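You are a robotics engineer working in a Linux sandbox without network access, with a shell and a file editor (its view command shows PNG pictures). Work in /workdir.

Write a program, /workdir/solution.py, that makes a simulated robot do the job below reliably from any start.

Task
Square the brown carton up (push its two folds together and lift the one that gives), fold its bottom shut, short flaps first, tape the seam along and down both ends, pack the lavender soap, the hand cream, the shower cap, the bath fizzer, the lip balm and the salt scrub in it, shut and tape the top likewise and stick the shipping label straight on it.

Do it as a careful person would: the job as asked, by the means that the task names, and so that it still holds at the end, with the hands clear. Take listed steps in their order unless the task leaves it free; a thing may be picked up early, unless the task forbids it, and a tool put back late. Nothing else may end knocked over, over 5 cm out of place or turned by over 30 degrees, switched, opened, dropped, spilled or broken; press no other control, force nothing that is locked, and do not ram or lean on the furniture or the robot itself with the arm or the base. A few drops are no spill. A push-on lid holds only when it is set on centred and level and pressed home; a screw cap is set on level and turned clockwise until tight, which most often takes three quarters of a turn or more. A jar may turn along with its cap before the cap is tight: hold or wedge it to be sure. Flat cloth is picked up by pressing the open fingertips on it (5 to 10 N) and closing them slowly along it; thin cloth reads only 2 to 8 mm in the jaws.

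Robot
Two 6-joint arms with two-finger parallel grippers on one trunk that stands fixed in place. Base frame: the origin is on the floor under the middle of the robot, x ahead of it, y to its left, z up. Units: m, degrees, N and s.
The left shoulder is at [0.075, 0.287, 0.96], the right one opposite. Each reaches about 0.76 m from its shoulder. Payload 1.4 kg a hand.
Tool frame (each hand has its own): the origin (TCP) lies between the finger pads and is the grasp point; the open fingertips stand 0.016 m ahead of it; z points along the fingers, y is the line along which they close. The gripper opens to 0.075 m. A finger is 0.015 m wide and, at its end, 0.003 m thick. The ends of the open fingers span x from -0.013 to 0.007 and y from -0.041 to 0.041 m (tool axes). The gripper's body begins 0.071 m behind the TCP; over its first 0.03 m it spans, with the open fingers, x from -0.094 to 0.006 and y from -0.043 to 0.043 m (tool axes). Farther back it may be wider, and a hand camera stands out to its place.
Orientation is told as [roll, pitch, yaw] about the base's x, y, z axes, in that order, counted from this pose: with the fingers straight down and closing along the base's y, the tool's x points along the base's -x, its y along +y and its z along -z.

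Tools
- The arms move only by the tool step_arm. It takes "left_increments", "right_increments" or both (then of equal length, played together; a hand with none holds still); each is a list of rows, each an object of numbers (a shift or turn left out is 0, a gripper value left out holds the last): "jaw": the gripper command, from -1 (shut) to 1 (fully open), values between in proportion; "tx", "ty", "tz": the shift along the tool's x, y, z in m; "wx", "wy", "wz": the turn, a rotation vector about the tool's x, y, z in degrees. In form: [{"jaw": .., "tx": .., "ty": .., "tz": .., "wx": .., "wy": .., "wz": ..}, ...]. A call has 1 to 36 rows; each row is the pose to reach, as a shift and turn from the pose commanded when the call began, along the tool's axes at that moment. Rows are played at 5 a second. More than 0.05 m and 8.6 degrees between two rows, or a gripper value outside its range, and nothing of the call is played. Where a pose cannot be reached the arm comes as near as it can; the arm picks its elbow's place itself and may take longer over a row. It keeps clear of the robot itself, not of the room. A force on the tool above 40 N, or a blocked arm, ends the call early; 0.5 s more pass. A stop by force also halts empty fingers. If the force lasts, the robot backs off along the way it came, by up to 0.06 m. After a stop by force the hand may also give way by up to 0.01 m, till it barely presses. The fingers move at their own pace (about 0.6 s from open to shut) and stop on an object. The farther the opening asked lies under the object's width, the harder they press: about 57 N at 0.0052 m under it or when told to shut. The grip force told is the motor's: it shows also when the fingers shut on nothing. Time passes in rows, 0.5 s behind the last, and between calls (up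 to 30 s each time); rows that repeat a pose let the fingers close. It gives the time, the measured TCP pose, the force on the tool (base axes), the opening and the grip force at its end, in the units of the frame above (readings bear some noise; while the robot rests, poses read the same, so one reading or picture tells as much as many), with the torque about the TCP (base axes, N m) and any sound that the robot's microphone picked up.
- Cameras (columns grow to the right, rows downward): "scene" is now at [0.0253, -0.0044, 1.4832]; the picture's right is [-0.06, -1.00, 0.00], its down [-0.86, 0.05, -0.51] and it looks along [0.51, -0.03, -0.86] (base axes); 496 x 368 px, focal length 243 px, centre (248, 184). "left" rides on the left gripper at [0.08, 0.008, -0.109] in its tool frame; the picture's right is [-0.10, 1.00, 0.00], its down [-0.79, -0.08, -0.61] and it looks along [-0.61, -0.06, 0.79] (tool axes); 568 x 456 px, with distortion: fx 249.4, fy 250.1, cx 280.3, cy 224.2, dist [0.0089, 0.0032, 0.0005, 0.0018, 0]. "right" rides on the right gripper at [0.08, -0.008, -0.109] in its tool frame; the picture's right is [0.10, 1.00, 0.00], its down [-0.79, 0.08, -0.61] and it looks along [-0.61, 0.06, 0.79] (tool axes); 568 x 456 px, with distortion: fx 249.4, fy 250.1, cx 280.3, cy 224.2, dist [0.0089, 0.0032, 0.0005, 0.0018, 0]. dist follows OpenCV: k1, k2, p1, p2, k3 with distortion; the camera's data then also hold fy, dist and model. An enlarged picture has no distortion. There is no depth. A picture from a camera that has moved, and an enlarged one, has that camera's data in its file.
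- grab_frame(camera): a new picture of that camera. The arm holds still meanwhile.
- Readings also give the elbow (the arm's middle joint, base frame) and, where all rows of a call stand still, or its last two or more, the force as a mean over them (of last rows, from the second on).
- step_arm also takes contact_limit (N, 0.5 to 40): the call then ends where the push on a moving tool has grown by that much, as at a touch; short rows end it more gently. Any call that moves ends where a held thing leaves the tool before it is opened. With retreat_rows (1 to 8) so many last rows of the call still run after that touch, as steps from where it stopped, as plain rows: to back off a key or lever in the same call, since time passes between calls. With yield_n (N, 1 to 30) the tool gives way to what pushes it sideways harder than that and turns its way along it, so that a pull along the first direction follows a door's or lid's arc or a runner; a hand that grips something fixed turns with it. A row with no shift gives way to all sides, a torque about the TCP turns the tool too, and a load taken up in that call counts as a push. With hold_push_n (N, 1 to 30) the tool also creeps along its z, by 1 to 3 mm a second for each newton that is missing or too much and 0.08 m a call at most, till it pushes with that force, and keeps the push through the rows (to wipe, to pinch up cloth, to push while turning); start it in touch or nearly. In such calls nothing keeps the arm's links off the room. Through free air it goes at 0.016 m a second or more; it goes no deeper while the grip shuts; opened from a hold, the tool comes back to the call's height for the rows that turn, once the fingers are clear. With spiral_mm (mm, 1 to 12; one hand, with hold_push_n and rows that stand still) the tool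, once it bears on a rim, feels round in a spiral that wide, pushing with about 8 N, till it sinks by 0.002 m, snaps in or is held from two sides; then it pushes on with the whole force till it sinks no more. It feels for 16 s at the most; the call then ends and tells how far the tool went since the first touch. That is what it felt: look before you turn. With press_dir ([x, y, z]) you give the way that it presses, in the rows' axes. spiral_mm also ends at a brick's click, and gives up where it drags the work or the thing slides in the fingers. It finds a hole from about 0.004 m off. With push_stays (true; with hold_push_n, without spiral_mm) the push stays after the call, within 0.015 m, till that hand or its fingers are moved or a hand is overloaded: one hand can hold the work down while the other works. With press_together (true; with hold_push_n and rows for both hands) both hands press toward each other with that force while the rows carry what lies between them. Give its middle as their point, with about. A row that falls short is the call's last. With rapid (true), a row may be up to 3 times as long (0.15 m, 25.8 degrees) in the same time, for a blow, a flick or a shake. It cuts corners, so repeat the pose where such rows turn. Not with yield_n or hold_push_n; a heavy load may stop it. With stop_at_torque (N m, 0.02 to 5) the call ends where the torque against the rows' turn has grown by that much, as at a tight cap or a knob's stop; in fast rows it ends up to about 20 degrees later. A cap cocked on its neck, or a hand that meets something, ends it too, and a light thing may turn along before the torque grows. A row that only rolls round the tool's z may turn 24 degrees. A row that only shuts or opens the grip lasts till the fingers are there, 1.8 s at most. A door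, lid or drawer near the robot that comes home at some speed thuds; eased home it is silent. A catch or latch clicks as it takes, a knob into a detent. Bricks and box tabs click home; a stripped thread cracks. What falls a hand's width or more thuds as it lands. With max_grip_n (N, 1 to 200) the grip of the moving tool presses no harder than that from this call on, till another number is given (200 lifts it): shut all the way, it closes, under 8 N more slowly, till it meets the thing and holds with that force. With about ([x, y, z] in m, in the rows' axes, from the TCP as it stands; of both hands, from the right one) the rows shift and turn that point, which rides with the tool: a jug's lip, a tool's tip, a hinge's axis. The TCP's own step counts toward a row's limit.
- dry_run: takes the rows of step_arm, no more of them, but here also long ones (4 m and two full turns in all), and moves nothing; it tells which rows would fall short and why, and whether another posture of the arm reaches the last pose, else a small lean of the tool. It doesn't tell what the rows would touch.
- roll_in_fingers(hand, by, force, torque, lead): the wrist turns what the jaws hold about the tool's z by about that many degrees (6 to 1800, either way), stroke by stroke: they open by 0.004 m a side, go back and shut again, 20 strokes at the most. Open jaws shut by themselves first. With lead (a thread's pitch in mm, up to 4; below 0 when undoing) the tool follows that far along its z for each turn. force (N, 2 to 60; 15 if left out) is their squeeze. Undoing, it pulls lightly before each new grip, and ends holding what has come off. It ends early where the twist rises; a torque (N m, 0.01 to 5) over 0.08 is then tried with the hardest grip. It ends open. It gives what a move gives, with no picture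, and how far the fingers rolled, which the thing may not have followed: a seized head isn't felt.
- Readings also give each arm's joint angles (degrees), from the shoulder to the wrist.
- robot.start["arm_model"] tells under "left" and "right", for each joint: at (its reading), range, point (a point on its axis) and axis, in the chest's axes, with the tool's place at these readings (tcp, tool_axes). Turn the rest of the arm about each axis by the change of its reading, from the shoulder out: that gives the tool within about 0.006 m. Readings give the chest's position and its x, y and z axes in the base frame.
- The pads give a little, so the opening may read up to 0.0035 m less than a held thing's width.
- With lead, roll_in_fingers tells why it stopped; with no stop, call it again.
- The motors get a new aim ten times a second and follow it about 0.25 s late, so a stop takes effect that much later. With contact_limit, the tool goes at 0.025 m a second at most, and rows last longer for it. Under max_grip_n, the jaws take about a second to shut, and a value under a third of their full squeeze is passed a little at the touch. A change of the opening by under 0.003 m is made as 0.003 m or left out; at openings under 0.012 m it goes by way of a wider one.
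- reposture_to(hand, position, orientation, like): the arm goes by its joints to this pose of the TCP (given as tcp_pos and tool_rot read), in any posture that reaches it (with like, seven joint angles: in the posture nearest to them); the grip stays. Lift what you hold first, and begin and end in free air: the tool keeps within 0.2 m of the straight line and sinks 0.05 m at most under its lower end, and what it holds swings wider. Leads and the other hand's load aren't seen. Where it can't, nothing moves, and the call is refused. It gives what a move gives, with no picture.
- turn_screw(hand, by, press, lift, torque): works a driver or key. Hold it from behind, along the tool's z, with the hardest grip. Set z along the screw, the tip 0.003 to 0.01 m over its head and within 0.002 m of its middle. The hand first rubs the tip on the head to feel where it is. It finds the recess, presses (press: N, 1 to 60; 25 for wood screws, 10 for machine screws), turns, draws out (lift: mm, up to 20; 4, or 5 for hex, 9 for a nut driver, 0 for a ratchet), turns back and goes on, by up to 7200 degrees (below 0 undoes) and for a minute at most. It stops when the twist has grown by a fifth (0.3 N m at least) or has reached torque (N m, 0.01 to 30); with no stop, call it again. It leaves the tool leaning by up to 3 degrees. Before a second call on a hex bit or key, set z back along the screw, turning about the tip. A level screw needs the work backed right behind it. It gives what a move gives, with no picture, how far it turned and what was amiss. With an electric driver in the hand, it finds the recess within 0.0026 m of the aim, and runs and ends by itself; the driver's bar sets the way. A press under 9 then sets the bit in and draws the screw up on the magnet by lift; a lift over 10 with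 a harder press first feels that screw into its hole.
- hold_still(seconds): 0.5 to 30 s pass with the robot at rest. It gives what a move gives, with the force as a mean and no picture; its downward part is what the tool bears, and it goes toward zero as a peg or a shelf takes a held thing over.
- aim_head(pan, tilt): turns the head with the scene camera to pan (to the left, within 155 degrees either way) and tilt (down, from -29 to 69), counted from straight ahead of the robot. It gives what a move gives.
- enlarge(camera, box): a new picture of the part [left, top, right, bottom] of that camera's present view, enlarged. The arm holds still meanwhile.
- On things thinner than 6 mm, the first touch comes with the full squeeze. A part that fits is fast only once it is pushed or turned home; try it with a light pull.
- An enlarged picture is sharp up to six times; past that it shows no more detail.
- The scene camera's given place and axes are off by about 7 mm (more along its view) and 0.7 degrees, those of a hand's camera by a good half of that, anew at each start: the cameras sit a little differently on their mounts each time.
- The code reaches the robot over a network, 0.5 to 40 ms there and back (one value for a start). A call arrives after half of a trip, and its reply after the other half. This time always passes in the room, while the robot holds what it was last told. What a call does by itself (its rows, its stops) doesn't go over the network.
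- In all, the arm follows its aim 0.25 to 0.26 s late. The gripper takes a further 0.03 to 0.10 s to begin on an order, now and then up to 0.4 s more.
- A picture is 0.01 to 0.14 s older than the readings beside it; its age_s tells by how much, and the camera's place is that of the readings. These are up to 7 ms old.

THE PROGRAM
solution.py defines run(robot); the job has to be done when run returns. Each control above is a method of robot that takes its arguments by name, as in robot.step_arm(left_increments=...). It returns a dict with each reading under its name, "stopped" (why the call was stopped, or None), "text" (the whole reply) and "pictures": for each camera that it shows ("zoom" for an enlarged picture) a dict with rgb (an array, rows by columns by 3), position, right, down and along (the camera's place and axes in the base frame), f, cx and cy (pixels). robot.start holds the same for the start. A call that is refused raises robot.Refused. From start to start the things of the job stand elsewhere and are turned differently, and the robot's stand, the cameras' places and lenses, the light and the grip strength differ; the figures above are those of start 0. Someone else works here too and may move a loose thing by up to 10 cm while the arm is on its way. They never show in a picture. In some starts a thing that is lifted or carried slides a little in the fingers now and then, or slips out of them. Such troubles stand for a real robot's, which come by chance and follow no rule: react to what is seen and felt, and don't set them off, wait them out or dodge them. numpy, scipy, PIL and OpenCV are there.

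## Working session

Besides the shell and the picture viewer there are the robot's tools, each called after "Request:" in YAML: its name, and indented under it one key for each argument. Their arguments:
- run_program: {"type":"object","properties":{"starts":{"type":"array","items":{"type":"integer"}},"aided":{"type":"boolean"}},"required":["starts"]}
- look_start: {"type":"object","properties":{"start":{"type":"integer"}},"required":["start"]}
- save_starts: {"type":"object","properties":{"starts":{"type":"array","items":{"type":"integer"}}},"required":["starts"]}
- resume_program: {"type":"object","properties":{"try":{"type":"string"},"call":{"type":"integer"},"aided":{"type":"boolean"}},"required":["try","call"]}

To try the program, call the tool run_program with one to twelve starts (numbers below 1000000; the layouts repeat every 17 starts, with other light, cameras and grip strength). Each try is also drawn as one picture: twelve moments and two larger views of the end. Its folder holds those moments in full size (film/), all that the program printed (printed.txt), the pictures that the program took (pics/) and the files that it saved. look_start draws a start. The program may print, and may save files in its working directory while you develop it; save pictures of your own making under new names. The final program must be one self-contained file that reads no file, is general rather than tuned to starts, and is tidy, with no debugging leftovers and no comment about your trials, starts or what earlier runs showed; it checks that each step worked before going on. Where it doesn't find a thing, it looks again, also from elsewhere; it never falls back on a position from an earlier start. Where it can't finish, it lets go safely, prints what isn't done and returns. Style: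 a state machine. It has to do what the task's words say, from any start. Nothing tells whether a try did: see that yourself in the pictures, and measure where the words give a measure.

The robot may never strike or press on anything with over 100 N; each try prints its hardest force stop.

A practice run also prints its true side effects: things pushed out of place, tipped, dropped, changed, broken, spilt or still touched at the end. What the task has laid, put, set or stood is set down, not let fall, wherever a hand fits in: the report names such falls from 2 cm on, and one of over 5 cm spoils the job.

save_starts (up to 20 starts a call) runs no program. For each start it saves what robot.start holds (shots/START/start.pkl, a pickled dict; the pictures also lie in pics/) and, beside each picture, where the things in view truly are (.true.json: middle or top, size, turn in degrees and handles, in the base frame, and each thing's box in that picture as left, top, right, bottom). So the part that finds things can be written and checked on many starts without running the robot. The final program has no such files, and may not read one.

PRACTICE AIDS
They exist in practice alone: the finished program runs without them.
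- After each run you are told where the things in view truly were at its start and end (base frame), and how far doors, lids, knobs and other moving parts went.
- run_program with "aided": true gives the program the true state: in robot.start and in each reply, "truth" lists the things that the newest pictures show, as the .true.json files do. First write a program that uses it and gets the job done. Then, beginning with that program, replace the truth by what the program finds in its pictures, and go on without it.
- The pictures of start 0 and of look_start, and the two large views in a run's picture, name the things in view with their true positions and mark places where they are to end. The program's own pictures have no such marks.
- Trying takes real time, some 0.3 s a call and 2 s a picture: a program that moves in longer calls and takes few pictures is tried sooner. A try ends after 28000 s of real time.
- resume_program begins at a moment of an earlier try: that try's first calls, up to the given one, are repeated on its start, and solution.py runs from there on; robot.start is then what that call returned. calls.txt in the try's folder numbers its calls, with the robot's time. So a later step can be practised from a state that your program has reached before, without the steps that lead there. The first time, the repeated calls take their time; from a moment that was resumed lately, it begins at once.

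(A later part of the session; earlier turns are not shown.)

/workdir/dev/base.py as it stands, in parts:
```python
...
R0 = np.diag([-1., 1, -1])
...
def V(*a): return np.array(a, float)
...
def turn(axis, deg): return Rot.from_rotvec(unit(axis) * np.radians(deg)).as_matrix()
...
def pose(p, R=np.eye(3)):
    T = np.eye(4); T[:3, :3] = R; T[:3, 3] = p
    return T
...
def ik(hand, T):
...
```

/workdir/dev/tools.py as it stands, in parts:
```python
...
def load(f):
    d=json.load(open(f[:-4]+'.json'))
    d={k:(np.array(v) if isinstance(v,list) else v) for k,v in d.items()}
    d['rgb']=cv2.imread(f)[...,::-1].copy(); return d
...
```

```bash
cd /workdir; ls; cat dev/base.py
```

```text
__pycache__
dev
last.sh
mont.py
pics
runs
shots
solution.py
start0
import numpy as np, cv2, json, time
from scipy.spatial.transform import Rotation as Rot
np.set_printoptions(precision=4, suppress=True, linewidth=160)
HANDS = ('left', 'right')
SIDE = {'left': 1.0, 'right': -1.0}
R0 = np.diag([-1., 1, -1])
T0 = np.array([[0., 0, 1], [0, 1, 0], [-1, 0, 0]])
X, Y, Z = np.eye(3)
TABLE = 0.74
def V(*a): return np.array(a, float)
def unit(v): return np.asarray(v, float) / np.linalg.norm(v)
def turn(axis, deg): return Rot.from_rotvec(unit(axis) * np.radians(deg)).as_matrix()
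def rpy(r, p, y): return Rot.from_euler('xyz', [r, p, y], degrees=True).as_matrix() @ R0
def to_rpy(R): return Rot.from_matrix(R @ R0).as_euler('xyz', degrees=True)
def pose(p, R=np.eye(3)):
    T = np.eye(4); T[:3, :3] = R; T[:3, 3] = p
    return T
def inv(T): return pose(-T[:3, :3].T @ T[:3, 3], T[:3, :3].T)
def at(T, p): return np.asarray(p, float) @ T[:3, :3].T + T[:3, 3]
def shifted(T, d): return pose(T[:3, 3] + d, T[:3, :3])
def about(T, point, axis, deg):
    R = turn(axis, deg)
    return pose(point + R @ (T[:3, 3] - point), R @ T[:3, :3])
def axes(z, x=None, y=None):
    z = unit(z)
    if x is None: x = np.cross(y, z)
    x = unit(x - z * (np.dot(x, z)))
    return np.column_stack([x, np.cross(z, x), z])
def gap(A, B):
    return np.linalg.norm(A[:3, 3] - B[:3, 3]), np.degrees(Rot.from_matrix(A[:3, :3].T @ B[:3, :3]).magnitude())
def blend(A, B, s):
    w = Rot.from_matrix(A[:3, :3].T @ B[:3, :3]).as_rotvec()
    return pose(A[:3, 3] + s * (B[:3, 3] - A[:3, 3]), A[:3, :3] @ Rot.from_rotvec(w * s).as_matrix())
def wrap(d): return (d + 180) % 360 - 180
LIM = np.array([[-148, 173], [-88, 118], [2, 175], [-88, 88], [2, 178], [-118, 118.]])
def fk(hand, q, chain=False):
    s = SIDE[hand]
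    R = turn(Z, -s * q[0]); p = V(0.06, 0.3 * s, 0.96) + R @ V(0.02, 0, 0); pts = [p]
    R = R @ turn(Y, q[1]); p = p + R @ V(0, 0, 0.264); pts.append(p)
    R = R @ turn(Y, q[2] - 90); p = p + R @ V(0.245, 0, 0.06); pts.append(p)
    R = R @ turn(Y, q[3]); p = p + R @ V(0.074, 0, 0); pts.append(p)
    R = R @ turn(Z, s * (q[4] - 90)) @ turn(X, -s * q[5]) @ T0
    T = pose(p + R @ V(0.044, 0, 0.1663), R)
    return (T, pts) if chain else T
def ik(hand, T):
    s = SIDE[hand]; R = T[:3, :3]
    w = T[:3, 3] - R @ V(0.044, 0, 0.1663) - V(0.06, 0.3 * s, 0.96)
    a = np.degrees(np.arctan2(w[1], w[0]))
    M = turn(Z, -a) @ R @ T0.T
    psi = np.degrees(np.arcsin(np.clip(M[1, 0], -1, 1)))
    phi = np.degrees(np.arctan2(-M[2, 0], M[0, 0]))
    rho = np.degrees(np.arctan2(-M[1, 2], M[1, 1]))
    r = np.hypot(w[0], w[1]) - 0.02 - 0.074 * np.cos(np.radians(phi)); h = w[2] + 0.074 * np.sin(np.radians(phi))
    d = np.hypot(r, h); l1, l2 = 0.264, np.hypot(0.245, 0.06)
    c = (l1 * l1 + d * d - l2 * l2) / (2 * l1 * d); e = (l1 * l1 + l2 * l2 - d * d) / (2 * l1 * l2)
    q2 = np.degrees(np.arctan2(r, h) - np.arccos(np.clip(c, -1, 1)))
    q4 = 180 - np.degrees(np.arccos(np.clip(e, -1, 1))) + np.degrees(np.arctan2(0.06, 0.245))
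    q = V(-s * a, q2, q4, wrap(phi - q2 - q4 + 90), 90 + s * psi, -s * rho)
    room = min(np.min(q - LIM[:, 0]), np.min(LIM[:, 1] - q), (l1 + l2 - d) * 1000)
    return q, room
CAM = {}
for h, sg in SIDE.items():
    CAM[h] = pose([0.08, 0.008 * sg, -0.109], axes([-0.611, -0.063 * sg, 0.789], x=V(-0.1 * sg, 0.995, 0)))
def cam_pose(pic): return pose(pic['position'], np.column_stack([pic['right'], pic['down'], pic['along']]))
def proj(pic, p):
    d = at(inv(cam_pose(pic)), p)
    return np.stack([pic['cx'] + pic['f'] * d[..., 0] / d[..., 2], pic['cy'] + pic.get('fy', pic['f']) * d[..., 1] / d[..., 2]], -1)
def nearest(line, T):
    fine = [blend(a, b, s) for a, b in zip(line, line[1:]) for s in np.linspace(0, 1, 11)]
    return min(fine, key=lambda F: np.hypot(*(np.array(gap(F, T)) * (1, 0.002))))
import pickle, os
def log(*a):
    with open('log.txt', 'a') as f: print(*a, file=f)
class Rig:
    def mark(self, name, **kw):
        log('MARK', name, self.n)
        pickle.dump(dict(cmd=self.cmd, jaw=self.jaw, n=self.n, truth=self.truth, pic=getattr(self, 'pic', None), kw=kw), open(f'mark_{name}.pkl', 'wb'))
    def restore(self, run, name):
        d = pickle.load(open(f'/workdir/runs/{run}/mark_{name}.pkl', 'rb'))
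        kw = d.pop('kw'); self.__dict__.update(d); return kw
    def __init__(self, robot):
        self.robot = robot; self.last = robot.start
        self.cmd = {h: self.tcp(h) for h in HANDS}
        self.jaw = {h: self.last[h + '_width'] / 0.0375 - 1 for h in HANDS}
        self.truth = {}; self.n = 0
    def tcp(self, h): return pose(self.last[h + '_tcp_pos'], rpy(*self.last[h + '_tool_rot']))
    def force(self, h): return np.array(self.last[h + '_force'])
    def joints(self, h): return np.delete(self.last[h + '_joint angles'], 2)
    def width(self, h): return self.last[h + '_width']
    def call(self, name, **kw):
        r = getattr(self.robot, name)(**kw); self.n += 1
        if 'left_tcp_pos' in r: self.last = r
        if 'truth' in r and r['pictures']:
            self.fresh = r['truth']
            for t in r['truth']: self.truth[t['name']] = t
            with open('truth.pkl', 'ab') as f: pickle.dump((self.n, name, r['truth']), f)
        return r
    def play(self, paths, jaws={}, **kw):
        n = max(len(p) for p in paths.values())
        for a in range(0, n, 36):
            args = {}; ends = {}; starts = dict(self.cmd)
            for h, P in paths.items():
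                Ti = inv(self.cmd[h]); rows = []
                for k in range(a, min(a + 36, n)):
                    ends[h] = P[min(k, len(P) - 1)]
                    D = Ti @ ends[h]; w = Rot.from_matrix(D[:3, :3]).as_rotvec(degrees=True)
                    rows.append(dict(zip(('tx', 'ty', 'tz', 'wx', 'wy', 'wz'), map(float, (*D[:3, 3], *w)))))
                    if h in jaws: rows[-1]['jaw'] = float(jaws[h])
                args[h + '_increments'] = rows
            r = self.call('step_arm', **args, **kw)
            self.jaw.update(jaws)
            self.cmd.update(ends)
            if not r['stopped']:
                with open('rec.pkl', 'ab') as f: pickle.dump((self.n, dict(self.cmd), {k: v for k, v in r.items() if k not in ('pictures', 'truth', 'text')}), f)
            extra = [l for l in r['text'].split('\n') if not l.startswith(('t:', 'stops so far', 'left_', 'right_', 'chest', 'head', 'left joints', 'right joints'))]
            if extra or r['stopped']: log('   call', self.n, '|', ' / '.join(extra).replace("the force on the tool changed by as much as was asked; the commanded pose now lies on the row's line, as far along as the tool got", 'CONTACT'))
            if r['stopped']:
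                for h, P in paths.items():
                    line = [starts[h]] + [P[min(k, len(P) - 1)] for k in range(a, min(a + 36, n))]
                    self.cmd[h] = nearest(line, self.tcp(h)) if "row's line" in r['stopped'] else self.tcp(h)
                if 'passed its limit' in r['stopped']: self.show('FORCE'); raise SystemExit
                return r
        return r
    def go(self, left=None, right=None, v=0.2, w=40, jaws={}, rest=0, **kw):
        goals = {h: (g if isinstance(g, list) else [g]) for h, g in zip(HANDS, (left, right)) if g is not None}
        m = max(len(g) for g in goals.values()); paths = {h: [] for h in goals}; cur = dict(self.cmd)
        for i in range(m):
            nxt = {h: g[min(i, len(g) - 1)] for h, g in goals.items()}
            n = int(np.ceil(max(max(np.array(gap(cur[h], nxt[h])) * 5 / (v, w)) for h in goals) - 1e-6)) or 1
            for h in goals:
                paths[h] += [blend(cur[h], nxt[h], k / n) for k in range(1, n + 1)]; cur[h] = nxt[h]
        for h in goals: paths[h] += [paths[h][-1]] * rest
        return self.play(paths, jaws, **kw)
    def swing(self, left=None, right=None, jaws={}, v=0.22, w=40, **kw):
        paths = {}
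        for h, g in zip(HANDS, (left, right)):
            if g is None: continue
            qa = ik(h, self.cmd[h])[0]; qb, room = ik(h, g)
            if room < 0: log('   UNREACHABLE', h, qb, room)
            fine = [fk(h, qa + (qb - qa) * s) for s in np.linspace(0, 1, 11)]
            n = int(np.ceil(10 * max(max(np.array(gap(a, b)) * 5 / (v, w)) for a, b in zip(fine, fine[1:])))) or 1
            paths[h] = [fk(h, qa + (qb - qa) * k / n) for k in range(1, n)] + [g]
        return self.play(paths, jaws, **kw)
    def sync(self, h):
        T = self.cmd[h]
        r = self.call('reposture_to', hand=h, position=T[:3, 3].tolist(), orientation=to_rpy(T[:3, :3]).tolist(), like=list(self.last[h + '_joint angles']))
    def grip(self, h, width, n=4, **kw):
        return self.play({h: [self.cmd[h]] * n}, {h: np.clip(width / 0.0375 - 1, -1, 1)}, **kw)
    def look(self, cam='scene'): return self.call('grab_frame', camera=cam)['pictures'][cam]
    def zoom(self, cam, pic, p, times):
        u, v = proj(pic, p); H, W = pic['rgb'].shape[:2]; a, b = W / times / 2, H / times / 2
        u = np.clip(u, a, W - a); v = np.clip(v, b, H - b)
        return self.call('enlarge', camera=cam, box=[int(u - a), int(v - b), int(u + a), int(v + b)])['pictures']['zoom']
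    def show(self, tag='', hands=HANDS):
        for h in hands:
            T = self.tcp(h); C = self.cmd[h]
            log(f'[{self.n}] t={self.last["t"]} {tag} {h[0]} p', (T[:3, 3] * 1000).round().astype(int), 'off', ((T[:3, 3] - C[:3, 3]) * 1000).round(1), Rot.from_matrix(T[:3, :3] @ C[:3, :3].T).as_rotvec(degrees=True).round(1), 'F', self.force(h), 'w', self.width(h))
PARK = {h: pose([0.1, 0.62 * s, 1.0], rpy(0, 0, 60 * s)) for h, s in SIDE.items()}
def view_pose(h, eye, target, lo=-180, hi=180):
    best = None
    for spin in np.arange(lo, hi, 10):
        Rc = axes(np.array(target) - eye, x=V(0.01, 0.02, 1) + X * 0.3) @ turn(Z, spin) @ turn(X, -20)
        T = pose(eye, Rc) @ inv(CAM[h]); room = ik(h, T)[1]
        low = at(T, [[0, 0.04, 0.016], [0, -0.04, 0.016], [-0.1, 0.045, -0.07], [-0.1, -0.045, -0.07]])[:, 2].min()
        if low > 0.82 and (best is None or room > best[0]): best = room, T
    return best
def carton_truth(g, tag=''):
    out = []
    for t in g.fresh:
        if t['name'].startswith('brown carton') and 'now' in t: out.append(f"{''.join(w[0] for w in t['name'][13:].replace(' flap','').replace('bottom','Bottom').replace('top','Top').split())}={t['now']:.1f}")
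        elif t['name'].startswith('brown carton'): out.append(f"{t['name'][13:]}:{t.get('centre', t.get('top'))}y{t['yaw']:.0f}t{t.get('tilt','')}")
        elif 'tape' in t['name'] and 'gun' not in t['name']: out.append(str({k: v for k, v in t.items() if k != 'box'}))
    log('  ', tag, ' '.join(sorted(out)))
def snap(g, p, times=2.5, tag=''):
    if not hasattr(g, 'pic'): g.pic = g.look()
    z = g.zoom('scene', g.pic, p, times); carton_truth(g, tag); return z

def jac(h, q):
    T = fk(h, q); J = np.zeros((6, 6))
    for i in range(6):
        U = fk(h, q + 0.01 * np.eye(6)[i])
        J[:, i] = np.r_[U[:3, 3] - T[:3, 3], Rot.from_matrix(U[:3, :3] @ T[:3, :3].T).as_rotvec()] / np.radians(0.01)
    return J
STIFF = V(350, 330, 330, 17, 17, 10)
def loaded(h, T, F, p=(0, 0, 0.016), M=(0, 0, 0)):
    q = ik(h, T)[0]
    w = np.r_[F, np.cross(T[:3, :3] @ p, F) + M]
    return fk(h, q + np.degrees(jac(h, q).T @ w / STIFF))
def hull(width):
    pts = [(x, s * (width / 2 + t), z) for s in (-1, 1) for z, back, thick in
           ((0.016, -0.008, 0.003), (0.003, -0.014, 0.006), (-0.01, -0.022, 0.009), (-0.03, -0.048, 0.015), (-0.045, -0.074, 0.02), (-0.06, -0.1, 0.024))
           for x in np.linspace(back, 0.006, 4) for t in (0, thick)]
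    pts += [(x, y, z) for x in np.linspace(-0.094, 0.006, 5) for y in (-0.043, 0, 0.043) for z in (-0.071, -0.09)]
    pts += [(-0.044 + 0.033 * np.cos(a), 0.033 * np.sin(a), z) for a in np.arange(8) * np.pi / 4 for z in (-0.12, -0.16, -0.2)]
    pts += [(0.088 + x, y, -0.12 + z) for x in (-0.014, 0.014) for y in (-0.02, 0.02) for z in (-0.014, 0.014)]
    pts += [(x, 0, -0.13) for x in (0.0, 0.025, 0.05)]
    return np.array(pts)
```

```bash
cd /workdir; cat dev/s1.py; cat dev/e12.py; cat dev/tools.py; cat last.sh; cat dev/mk.sh; ls dev runs
```

```text
def tip(p, R, side=0.0):
    """Tool pose whose fingertip (or the one at tool y = side) is at p."""
    return pose(np.asarray(p, float) - R @ V(0, side, 0.016), R)
def tip_of(T, side=0.0): return at(T, [0, side, 0.016])
def carton_frame(g):
    t = g.truth['brown carton']; c = t['centre']
    return pose([c[0], c[1], TABLE], turn(Z, t['yaw'] + 90))
def touch(g, h, d, dist, limit=4):
    r = g.go(**{h: shifted(g.cmd[h], np.asarray(d) * dist)}, v=0.02, contact_limit=limit)
    return bool(r['stopped'])
def park(g):
    g.call('aim_head', pan=0, tilt=55)
    g.swing(PARK['left'], PARK['right'])
def drag(g, C, D):
    spots = {'left': V(0, 0.08, 0.008), 'right': V(0, -0.13, 0.012)}
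    def hands(F, up): return [tip(at(F, spots[h]) + Z * up, F[:3, :3] @ turn(X, -30 * SIDE[h]) @ turn(Y, -10) @ R0) for h in HANDS]
    g.swing(*hands(C, 0.12), jaws={h: -1 for h in HANDS})
    g.go(*hands(C, 0.012))
    drop = {}
    for h, T in zip(HANDS, hands(C, 0)):
        touch(g, h, -Z, 0.025, 3); drop[h] = g.tcp(h)[:3, 3] - T[:3, 3]
    g.show('pressed')
    pull = [unit(b[:3, 3] - a[:3, 3] + 1e-9) for a, b in zip(hands(C, 0), hands(D, 0))]
    way = [[loaded(h, shifted(T, drop[h]), 3 * d - 6 * Z) for h, T, d in zip(HANDS, hands(blend(C, D, s), 0), pull)] for s in np.linspace(0, 1, 5)]
    both(g, way, v=0.06, w=15, rest=1); g.show('dragged')
    g.go(*[shifted(T, drop[h]) for h, T in zip(HANDS, hands(D, 0.004))], v=0.03)
    g.go(*hands(D, 0.08))
def lean(C, deg): return axes(turn(C[:3, 0], deg) @ -Z, x=-C[:3, 0])
def corner(th):
    t = np.radians(th)
    return V(0, -0.11 - 0.15 * np.cos(t), 0.0035 + 0.15 * np.sin(t))
def square(g, C, shift, F0=30):
    ex, ey = C[:3, 0], C[:3, 1]
    def L(y, z): return tip(at(C, [0, y, z]), lean(C, -35))
    def Rt(y, z, deg=5): return tip(at(C, [0, y, z]), lean(C, deg))
    def where(h): return at(inv(C), tip_of(g.tcp(h)))
    g.go(L(0.128, 0.07), Rt(-0.28, 0.07), jaws={'left': -1, 'right': -1})
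    g.go(L(0.128, 0.012), Rt(-0.28, 0.012), v=0.1)
    z0 = {}
    for h in HANDS:
        touch(g, h, -Z, 0.025); z0[h] = where(h)[2]
    log('table', z0)
    zl, zr = z0['left'] + 0.0015, z0['right'] + 0.004
    cl, cr = zl, zr
    g.go(L(0.125, cl + 0.006), Rt(-0.277, cr + 0.006), v=0.05)
    for k in range(3):
        g.go(L(0.125 - 0.004 * k, cl), Rt(-0.277 + 0.004 * k, cr), v=0.05)
        cl += 0.7 * (zl - where('left')[2]); cr += 0.7 * (zr - where('right')[2])
    g.go(L(0.108, cl), Rt(-0.26, cr), v=0.03, rest=1); log('in', where('left'), where('right'), g.force('left'), g.force('right'))
    def stage(th, F, part=0, up=0, back=0):
        y = shift * part; t = np.radians(th)
        under = np.interp(th, [10, 50, 105, 135], [0.005, 0.012, 0.012, 0.026])
        p = corner(th) + turn(X, min(-12, 90 - th)) @ V(0, -np.interp(th, [0, 60], [0.002, 0.006]), -under)
        A = tip(at(C, [0, 0.11 + y + up * 0.4 + back, cl + up]), lean(C, -35 - 25 * part)); B = Rt(p[1] + y, p[2] + cr - 0.004)
        return loaded('left', A, -ey * F - Z * F * 0.05), loaded('right', B, ey * F - Z * np.interp(th, [5, 90, 135], [0, 3, 4]))
    for seq in (((2, F0),), ((5, F0), (9, F0 * 0.9), (15, 20)), ((25, 14), (40, 10), (55, 7), (70, 6, 0, 0.002), (85, 5, 0, 0.012)), ((92, 5, 0.5, 0.015), (100, 4, 1, 0.015)), ((110, 4, 1, 0.015, 0.003), (118, 3, 1, 0.015, 0.006)), ((126, 2, 1, 0.015, 0.015), (136, 1, 1, 0.015, 0.03))):
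        both(g, [stage(*s) for s in seq], v=0.06, rest=1); log(seq[-1], where('left'), where('right'), g.force('left'), g.force('right'))
        snap(g, at(C, [0, -0.03, 0.06]))
    g.go(None, [stage(t, 0, 1)[1] for t in (122, 110, 97, 85, 70)], v=0.08)
    g.go(shifted(g.cmd['left'], ey * 0.02 + Z * 0.08), shifted(g.cmd['right'], -ey * 0.04)); snap(g, at(C, [0, -0.03, 0.06]))
def fork(C, th, W=0.045, deg=22):
    t, l = np.radians(max(th, 90 - deg)), np.radians(deg)
    dy = W * np.cos(l) - 0.0035 / np.sin(t) + (W * np.sin(l) - 0.0035) / np.tan(t)
    return tip(at(C, corner(th) + V(0, dy, 0.0035)), lean(C, deg), W / 2)
def overbend(g, C, th0):
    ey = C[:3, 1]; A = tip(at(C, [0, 0.115, 0.008]), lean(C, -40))
    F = fork(C, th0)
    g.go(shifted(A, ey * 0.02 + Z * 0.02), shifted(F, Z * 0.03 - ey * 0.015), jaws={'right': 0.045 / 0.0375 - 1})
    g.go([shifted(A, ey * 0.01), A], [shifted(F, Z * 0.003 - ey * 0.012), F], v=0.06); snap(g, at(C, [0, -0.03, 0.06]))
    def stage(th, H, N): return loaded('right', fork(C, th), ey * H - Z * N)
    g.go(None, [stage(t, 4, np.interp(t, [70, 100], [1, 7])) for t in np.linspace(th0 + 8, 104, 5)], v=0.08, rest=1); g.show('104'); snap(g, at(C, [0, -0.03, 0.06]))
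    g.go([shifted(A, ey * 0.05 + Z * 0.03), shifted(A, ey * 0.12 + Z * 0.13)], v=0.12)
    g.go(None, [stage(t, 0, 7) for t in (112, 120, 128, 135)], v=0.06, rest=1); g.show('135'); snap(g, at(C, [0, -0.03, 0.06]))
    g.go(None, [stage(t, 0, n) for t, n in ((125, 3), (112, 3), (100, 2), (90, 0), (80, -6), (72, -12))], v=0.06); g.show('80')
    g.go(None, shifted(g.cmd['right'], Z * 0.04 - ey * 0.06)); snap(g, at(C, [0, -0.03, 0.06]))
def true_base(g):
    M = true_middle(g); th = np.radians(180 - g.truth['brown carton back wall']['now'])
    p = at(M, [0, 0.075 * np.cos(th), 0]); p[2] = TABLE
    return pose(p, M[:3, :3]), np.degrees(th)
def true_frame(g):
    i = g.truth['brown carton inside']; C = pose([*i['top'][:2], TABLE], turn(Z, i['yaw'] + 90))
    return shifted(C, C[:3, 0] * 0.0445)
def true_middle(g):
    seen = {t['name'][13:]: t for t in g.fresh if t['name'].startswith('brown carton')}
    w = seen['back wall']; ex = -np.array(w['axis']); ex *= np.sign(ex[0]); th = np.radians(180 - w['now'])
    R = axes(Z, x=ex)
    return pose(np.array(w['centre']) + R @ V(0, 0.075 * np.cos(th), -0.075 * np.sin(th) - 0.00175), R)
def clasp(M, phase, off=0.0, force=0.0, slope=33):
    """Both tools with their open fingertips on the end walls of a carton whose middle is the frame M."""
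    out = []
    for h in HANDS:
        s = SIDE[h]
        R = M[:3, :3] @ turn(Y, phase) @ axes([0, -s * np.cos(np.radians(slope)), -np.sin(np.radians(slope))], x=Z)
        T = tip(at(M, [0, s * (0.1155 + off), 0]), R)
        out.append(loaded(h, T, -s * force * M[:3, 1]) if force else T)
    return out
def both(g, way, **kw): return g.go([w[0] for w in way], [w[1] for w in way], **kw)
def quarter(g, A, B, sense=1, F=8):
    p0, p1 = (-55, 35)[::sense]
    g.swing(*clasp(shifted(A, Z * 0.08), p0, 0.05), jaws={h: 0.6 for h in HANDS})
    both(g, [clasp(A, p0, 0.035), clasp(A, p0, 0.012)], v=0.1)
    off = -0.004
    for k in range(5):
        both(g, [clasp(A, p0, off, F)], v=0.03, rest=2)
        got = (g.force('left') - g.force('right')) @ A[:3, 1] / 2; log('off', off, got, np.linalg.norm(tip_of(g.tcp('left')) - tip_of(g.tcp('right'))))
        if got > F - 1.5: break
        off -= np.clip((F - got) * 0.0005, 0.002, 0.005)
    g.show('clasp'); snap(g, A[:3, 3])
    way = []
    for s in np.linspace(0, 1, 10):
        M = blend(A, B, s); M[2, 3] = TABLE + 0.17
        way.append(clasp(M, p0 + (p1 - p0) * s, off, F))
    both(g, way, v=0.1, w=30, rest=1); g.show('turned'); snap(g, B[:3, 3])
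    both(g, [clasp(B, p1, off, F)], v=0.04, rest=1); g.show('down'); snap(g, B[:3, 3])
    both(g, [clasp(B, p1, off), clasp(B, p1, 0.04)], v=0.05); snap(g, B[:3, 3])
def run(robot):
    g=Rig(robot); kw=g.restore('023_start11','sq2'); snap(g,V(0.37,0.05,0.8))
    A=true_middle(g)
    quarter(g,A,pose([0.38,0.02,TABLE+0.126]),F=10); g.mark('stood')
exec(open('/workdir/dev/base.py').read())
import glob
def load(f):
    d=json.load(open(f[:-4]+'.json'))
    d={k:(np.array(v) if isinstance(v,list) else v) for k,v in d.items()}
    d['rgb']=cv2.imread(f)[...,::-1].copy(); return d
def ortho(pic,T,xr,yr,res=0.0005,grid=0.01):
    xs=np.arange(*xr,res); ys=np.arange(yr[1],yr[0],-res)
    G=np.stack([*np.meshgrid(xs,ys),np.zeros((len(ys),len(xs)))],-1)
    uv=proj(pic,at(T,G)).astype(np.float32)-0.5
    im=cv2.remap(pic['rgb'],uv[...,0],uv[...,1],cv2.INTER_CUBIC)
    if grid:
        o=im.copy()
        for x in np.arange(np.ceil(xr[0]/grid),xr[1]/grid):
            c=int(round((x*grid-xr[0])/res)); cv2.line(o,(c,0),(c,9999),(0,0,255) if x%5 else (0,255,0),1)
            if x%5==0: cv2.putText(im,'%d'%round(x*grid*1000),(c+2,12),0,0.45,(0,0,0),2); cv2.putText(o,'%d'%round(x*grid*1000),(c+2,12),0,0.45,(0,0,0),2)
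        for y in np.arange(np.ceil(yr[0]/grid),yr[1]/grid):
            c=int(round((yr[1]-y*grid)/res)); cv2.line(o,(0,c),(9999,c),(0,0,255) if y%5 else (0,255,0),1)
            if y%5==0: cv2.putText(im,'%d'%round(y*grid*1000),(2,c-2),0,0.45,(0,0,0),2); cv2.putText(o,'%d'%round(y*grid*1000),(2,c-2),0,0.45,(0,0,0),2)
        im=cv2.addWeighted(im,0.7,o,0.3,0)
    return im
def save(f,im): cv2.imwrite(f,im[...,::-1])
def recs(run):
    out=[]
    with open(f'/workdir/runs/{run}/rec.pkl','rb') as f:
        while True:
            try: out.append(pickle.load(f))
            except EOFError: return out
def lastrun(): return sorted(os.listdir('/workdir/runs'))[-1]
#!/bin/bash
# usage: last.sh cols scale [skip] ; prints log + montage of program's pictures
cd /workdir; R=$(ls -d runs/* | sort -V | tail -1); echo $R; date; cat $R/log.txt
python3 mont.py pics/m.png ${1:-4} ${2:-1} $(ls $R/pics/*.png | grep -v '/000_' | tail -n +${3:-1} | head -${4:-100})
#!/bin/bash
cd /workdir/dev; cat "$@" > ../solution.py; python3 -m py_compile ../solution.py
dev:
base.py
e1.py
e10.py
e11.py
e12.py
e2.py
e3.py
e4.py
e5.py
e6.py
e7.py
e8.py
e9.py
mk.sh
s1.py
tools.py

runs:
002_start1
003_start3
004_start3
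005_start3
006_start3
007_start3
008_start3
009_start0
009_start1
009_start10
009_start11
009_start12
009_start2
009_start4
009_start5
009_start6
009_start7
009_start8
009_start9
010_start11
011_start11
012_start11
013_start11
014_start11
015_start11
016_start11
017_start11
018_start11
019_start11
020_start11
021_start11
022_start11
023_start11
024_start11
```

View /workdir/start0/pics/000_scene.png

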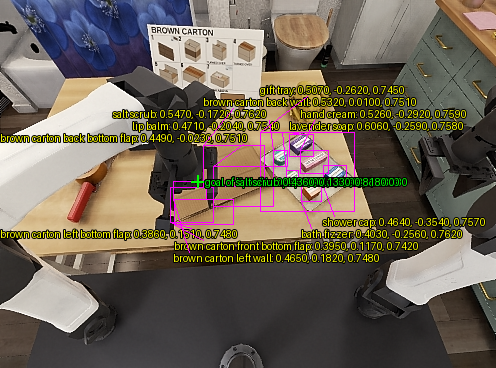

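```bash
cd /workdir; ls runs/023_start11 runs/023_start11/pics; ls shots/11 shots/11/pics; python3 -c "
import json
for t in json.load(open('shots/11/pics/000_scene.true.json')): print(t)
"
```

```text
runs/023_start11:
calls.txt
film
film.png
log.txt
mark_sq2.pkl
mark_stood.pkl
pics
printed.txt
rec.pkl
solution.py
truth.pkl

runs/023_start11/pics:
046_zoom.json
046_zoom.png
047_zoom.json
047_zoom.png
050_zoom.json
050_zoom.png
053_zoom.json
053_zoom.png
056_zoom.json
056_zoom.png
060_zoom.json
060_zoom.png
066_zoom.json
066_zoom.png
069_zoom.json
069_zoom.png
071_zoom.json
071_zoom.png
073_zoom.json
073_zoom.png
shots/11:
pics
start.pkl

shots/11/pics:
000_left.json
000_left.png
000_left.true.json
000_right.json
000_right.png
000_right.true.json
000_scene.json
000_scene.png
000_scene.true.json
time_s
things
```

```bash
cd /workdir; python3 -c "
import json
for t in json.load(open('shots/11/pics/000_scene.true.json'))['things']: print(t)
"; ls runs/009_start11 runs/009_start11/pics; cat runs/023_start11/printed.txt | head -50
```

```text
{'name': 'lavender soap', 'centre': [0.336, -0.424, 0.758], 'size': [0.075, 0.048, 0.028], 'yaw': -1.0, 'tilt': 0, 'foot_top_z': [0.744, 0.772], 'box': [325, 167, 349, 192]}
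{'name': 'brown carton inside', 'top': [0.382, 0.14, 0.818], 'size': [0.208, 0.138], 'yaw': -79.0}
{'name': 'hand cream', 'centre': [0.356, -0.34, 0.759], 'size': [0.1, 0.032, 0.03], 'yaw': -7.0, 'tilt': 0, 'foot_top_z': [0.744, 0.774], 'box': [303, 164, 321, 195]}
{'name': 'shower cap', 'centre': [0.342, -0.254, 0.757], 'size': [0.06, 0.045, 0.026], 'yaw': -1.0, 'tilt': 0, 'foot_top_z': [0.744, 0.77], 'box': [280, 178, 299, 199]}
{'name': 'bath fizzer', 'centre': [0.457, -0.262, 0.762], 'size': [0.042, 0.042, 0.036], 'yaw': -7.0, 'tilt': 0, 'foot_top_z': [0.744, 0.78], 'box': [273, 151, 288, 168]}
{'name': 'lip balm', 'centre': [0.459, -0.347, 0.754], 'size': [0.04, 0.04, 0.02], 'yaw': -4.0, 'tilt': 0, 'foot_top_z': [0.744, 0.764]}
{'name': 'salt scrub', 'centre': [0.441, -0.428, 0.762], 'size': [0.048, 0.048, 0.036], 'yaw': -4.0, 'tilt': 0, 'foot_top_z': [0.744, 0.78], 'box': [318, 146, 334, 162]}
{'name': 'shipping label', 'centre': [0.589, 0.221, 0.815], 'size': [0.076, 0.114, 0.0], 'yaw': -99.0, 'tilt': 0, 'foot_top_z': [0.814, 0.816], 'box': [119, 150, 144, 162]}
{'name': 'brown carton front bottom flap', 'centre': [0.339, 0.132, 0.742], 'handles': [[0.303, 0.161, 0.742]], 'moves': 'turns', 'axis': [-0.19, 0.98, 0.0], 'pivot': [0.376, 0.139, 0.742], 'now': 0.0, 'shut_open': [90.0, 0.0], 'box': [143, 202, 210, 242]}
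{'name': 'brown carton back bottom flap', 'centre': [0.367, -0.015, 0.751], 'handles': [[0.344, -0.056, 0.751]], 'moves': 'turns', 'axis': [0.19, -0.98, 0.0], 'pivot': [0.404, -0.008, 0.751], 'now': 0.0, 'shut_open': [90.0, 0.0], 'box': [183, 178, 252, 221]}
{'name': 'brown carton left bottom flap', 'centre': [0.336, 0.167, 0.748], 'handles': [[0.311, 0.138, 0.749]], 'moves': 'turns', 'axis': [0.19, -0.98, 0.03], 'pivot': [0.373, 0.174, 0.748], 'now': 0.0, 'shut_open': [90.0, 0.0], 'box': [137, 201, 188, 241]}
{'name': 'brown carton right bottom flap', 'centre': [0.377, -0.049, 0.744], 'handles': [[0.343, -0.031, 0.744]], 'moves': 'turns', 'axis': [-0.19, 0.98, -0.03], 'pivot': [0.415, -0.042, 0.744], 'now': -0.0, 'shut_open': [90.0, 0.0]}
{'name': 'gift tray', 'centre': [0.391, -0.342, 0.745], 'size': [0.22, 0.27, 0.011], 'yaw': -4.0, 'tilt': 0, 'foot_top_z': [0.74, 0.751], 'box': [267, 142, 355, 207]}
{'name': 'brown carton back wall', 'centre': [0.454, 0.001, 0.751], 'moves': 'turns', 'axis': [-0.98, -0.19, 0.0], 'pivot': [0.475, -0.107, 0.749], 'now': 178.0, 'shut_open': [90.0, 0.0], 'box': [178, 155, 243, 202]}
{'name': 'brown carton left wall', 'centre': [0.419, 0.183, 0.748], 'moves': 'turns', 'axis': [-0.98, -0.19, 0.0], 'pivot': [0.433, 0.109, 0.749], 'now': 2.0, 'shut_open': [90.0, 0.0], 'box': [129, 189, 181, 220]}
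{'name': 'brown carton right wall', 'centre': [0.461, -0.034, 0.744], 'moves': 'turns', 'axis': [-0.98, -0.19, 0.0], 'pivot': [0.447, 0.04, 0.743], 'now': 2.0, 'shut_open': [90.0, 0.0]}
runs/009_start11:
calls.txt
film
film.png
pics
printed.txt
rec.pkl
solution.py
things.pkl
truth.pkl

runs/009_start11/pics:
000_left.json
000_left.png
000_right.json
000_right.png
000_scene.json
000_scene.png
004_scene.json
004_scene.png
005_zoom.json
005_zoom.png
006_zoom.json
006_zoom.png
007_zoom.json
007_zoom.png
```

View /workdir/runs/023_start11/pics/047_zoom.png

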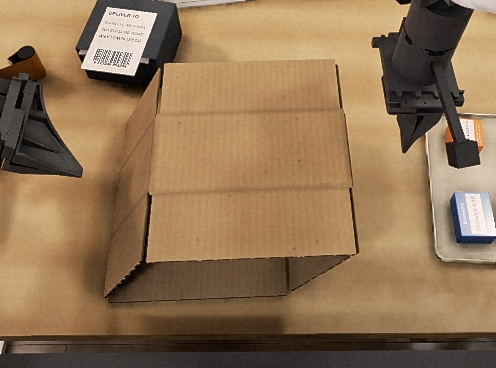

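```bash
cd /workdir/dev; cat > k1.py <<'E'
exec(open('/workdir/dev/tools.py').read())
import itertools
# gun frame: origin roller centre, x toward nose, z up when lying
def grasp(xg,p):  # tool pose in gun frame
    return pose([xg-0.105,0.036,0], turn(Y,-(90-p))@R0)
def gunpose(C,u,w,al):
    # C: carton frame (x travel, z up, origin top centre)
    a=np.radians(al); gx=-V(np.sin(a),0,np.cos(a)); gy=V(-np.cos(a),0,np.sin(a))
    return C@pose([u,0,w],np.column_stack([gx,gy,np.cross(gx,gy)]))
path=[(-0.125,-0.055,0),(-0.125,0.012,0),(0,0.012,20),(0.125,0.012,60),(0.125,-0.055,60),(0.135,-0.06,30)]
res=[]
for p in (35,45,60,75,90,105,120):
  for xg in (-0.08,-0.11,-0.15):
    G=grasp(xg,p)
    for yaw in range(-180,180,15):
      for xc in (0.3,0.36,0.42):
        for yc in (0.0,0.07,0.14,0.21):
          rm=99
          for top in (0.916,0.845):
            C=pose([xc,yc,top],turn(Z,yaw))
            for s in path:
                rm=min(rm,ik('left',gunpose(C,*s)@G)[1])
                if rm<-15: break
            if rm<-15: break
          res.append((round(rm,1),p,xg,yaw,xc,yc))
res.sort(reverse=True)
for r in res[:40]: print(r)
print(grasp(-0.1,45))
E
python3 k1.py
```

```text
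(np.float64(-15.0), 75, -0.15, 105, 0.3, 0.21)
(np.float64(-15.1), 75, -0.08, 120, 0.36, 0.14)
(np.float64(-15.1), 75, -0.08, 0, 0.42, 0.14)
(np.float64(-15.1), 60, -0.11, 90, 0.3, 0.14)
(np.float64(-15.1), 45, -0.11, 0, 0.36, 0.21)
(np.float64(-15.2), 75, -0.15, 90, 0.3, 0.07)
(np.float64(-15.2), 60, -0.11, 90, 0.3, 0.0)
(np.float64(-15.2), 45, -0.08, -30, 0.36, 0.14)
(np.float64(-15.2), 45, -0.11, -30, 0.36, 0.0)
(np.float64(-15.3), 75, -0.08, 105, 0.42, 0.07)
(np.float64(-15.3), 75, -0.11, 105, 0.42, 0.07)
(np.float64(-15.3), 75, -0.15, 105, 0.42, 0.07)
(np.float64(-15.3), 45, -0.08, -45, 0.3, 0.07)
(np.float64(-15.4), 45, -0.08, 0, 0.42, 0.21)
(np.float64(-15.4), 45, -0.11, 90, 0.36, 0.07)
(np.float64(-15.4), 35, -0.08, -30, 0.3, 0.14)
(np.float64(-15.4), 35, -0.15, 90, 0.42, 0.14)
(np.float64(-15.5), 75, -0.11, -15, 0.3, 0.07)
(np.float64(-15.5), 60, -0.15, 0, 0.36, 0.07)
(np.float64(-15.6), 60, -0.08, 90, 0.36, 0.07)
(np.float64(-15.6), 45, -0.08, -15, 0.36, 0.21)
(np.float64(-15.6), 35, -0.08, 90, 0.36, 0.07)
(np.float64(-15.6), 35, -0.11, 75, 0.3, 0.0)
(np.float64(-15.7), 75, -0.08, -15, 0.36, 0.14)
(np.float64(-15.7), 75, -0.11, 120, 0.42, 0.14)
(np.float64(-15.7), 75, -0.11, 105, 0.36, 0.14)
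(np.float64(-15.7), 60, -0.11, 105, 0.42, 0.14)
(np.float64(-15.7), 45, -0.08, 75, 0.3, 0.0)
(np.float64(-15.7), 45, -0.11, 135, 0.42, 0.21)
(np.float64(-15.8), 75, -0.08, -30, 0.3, 0.07)
(np.float64(-15.8), 75, -0.11, 120, 0.36, 0.14)
(np.float64(-15.8), 60, -0.08, 75, 0.3, 0.21)
(np.float64(-15.8), 60, -0.11, 75, 0.3, 0.21)
(np.float64(-15.8), 60, -0.15, 135, 0.3, 0.21)
(np.float64(-15.8), 60, -0.15, 75, 0.3, 0.21)
(np.float64(-15.8), 35, -0.08, 120, 0.42, 0.21)
(np.float64(-15.8), 35, -0.11, 135, 0.36, 0.21)
(np.float64(-15.9), 75, -0.08, 120, 0.3, 0.14)
(np.float64(-15.9), 75, -0.08, 0, 0.36, 0.21)
(np.float64(-15.9), 75, -0.11, -30, 0.3, 0.0)
[[-0.7071  0.      0.7071 -0.205 ]
 [ 0.      1.      0.      0.036 ]
 [-0.7071  0.     -0.7071  0.    ]
 [ 0.      0.      0.      1.    ]]
```

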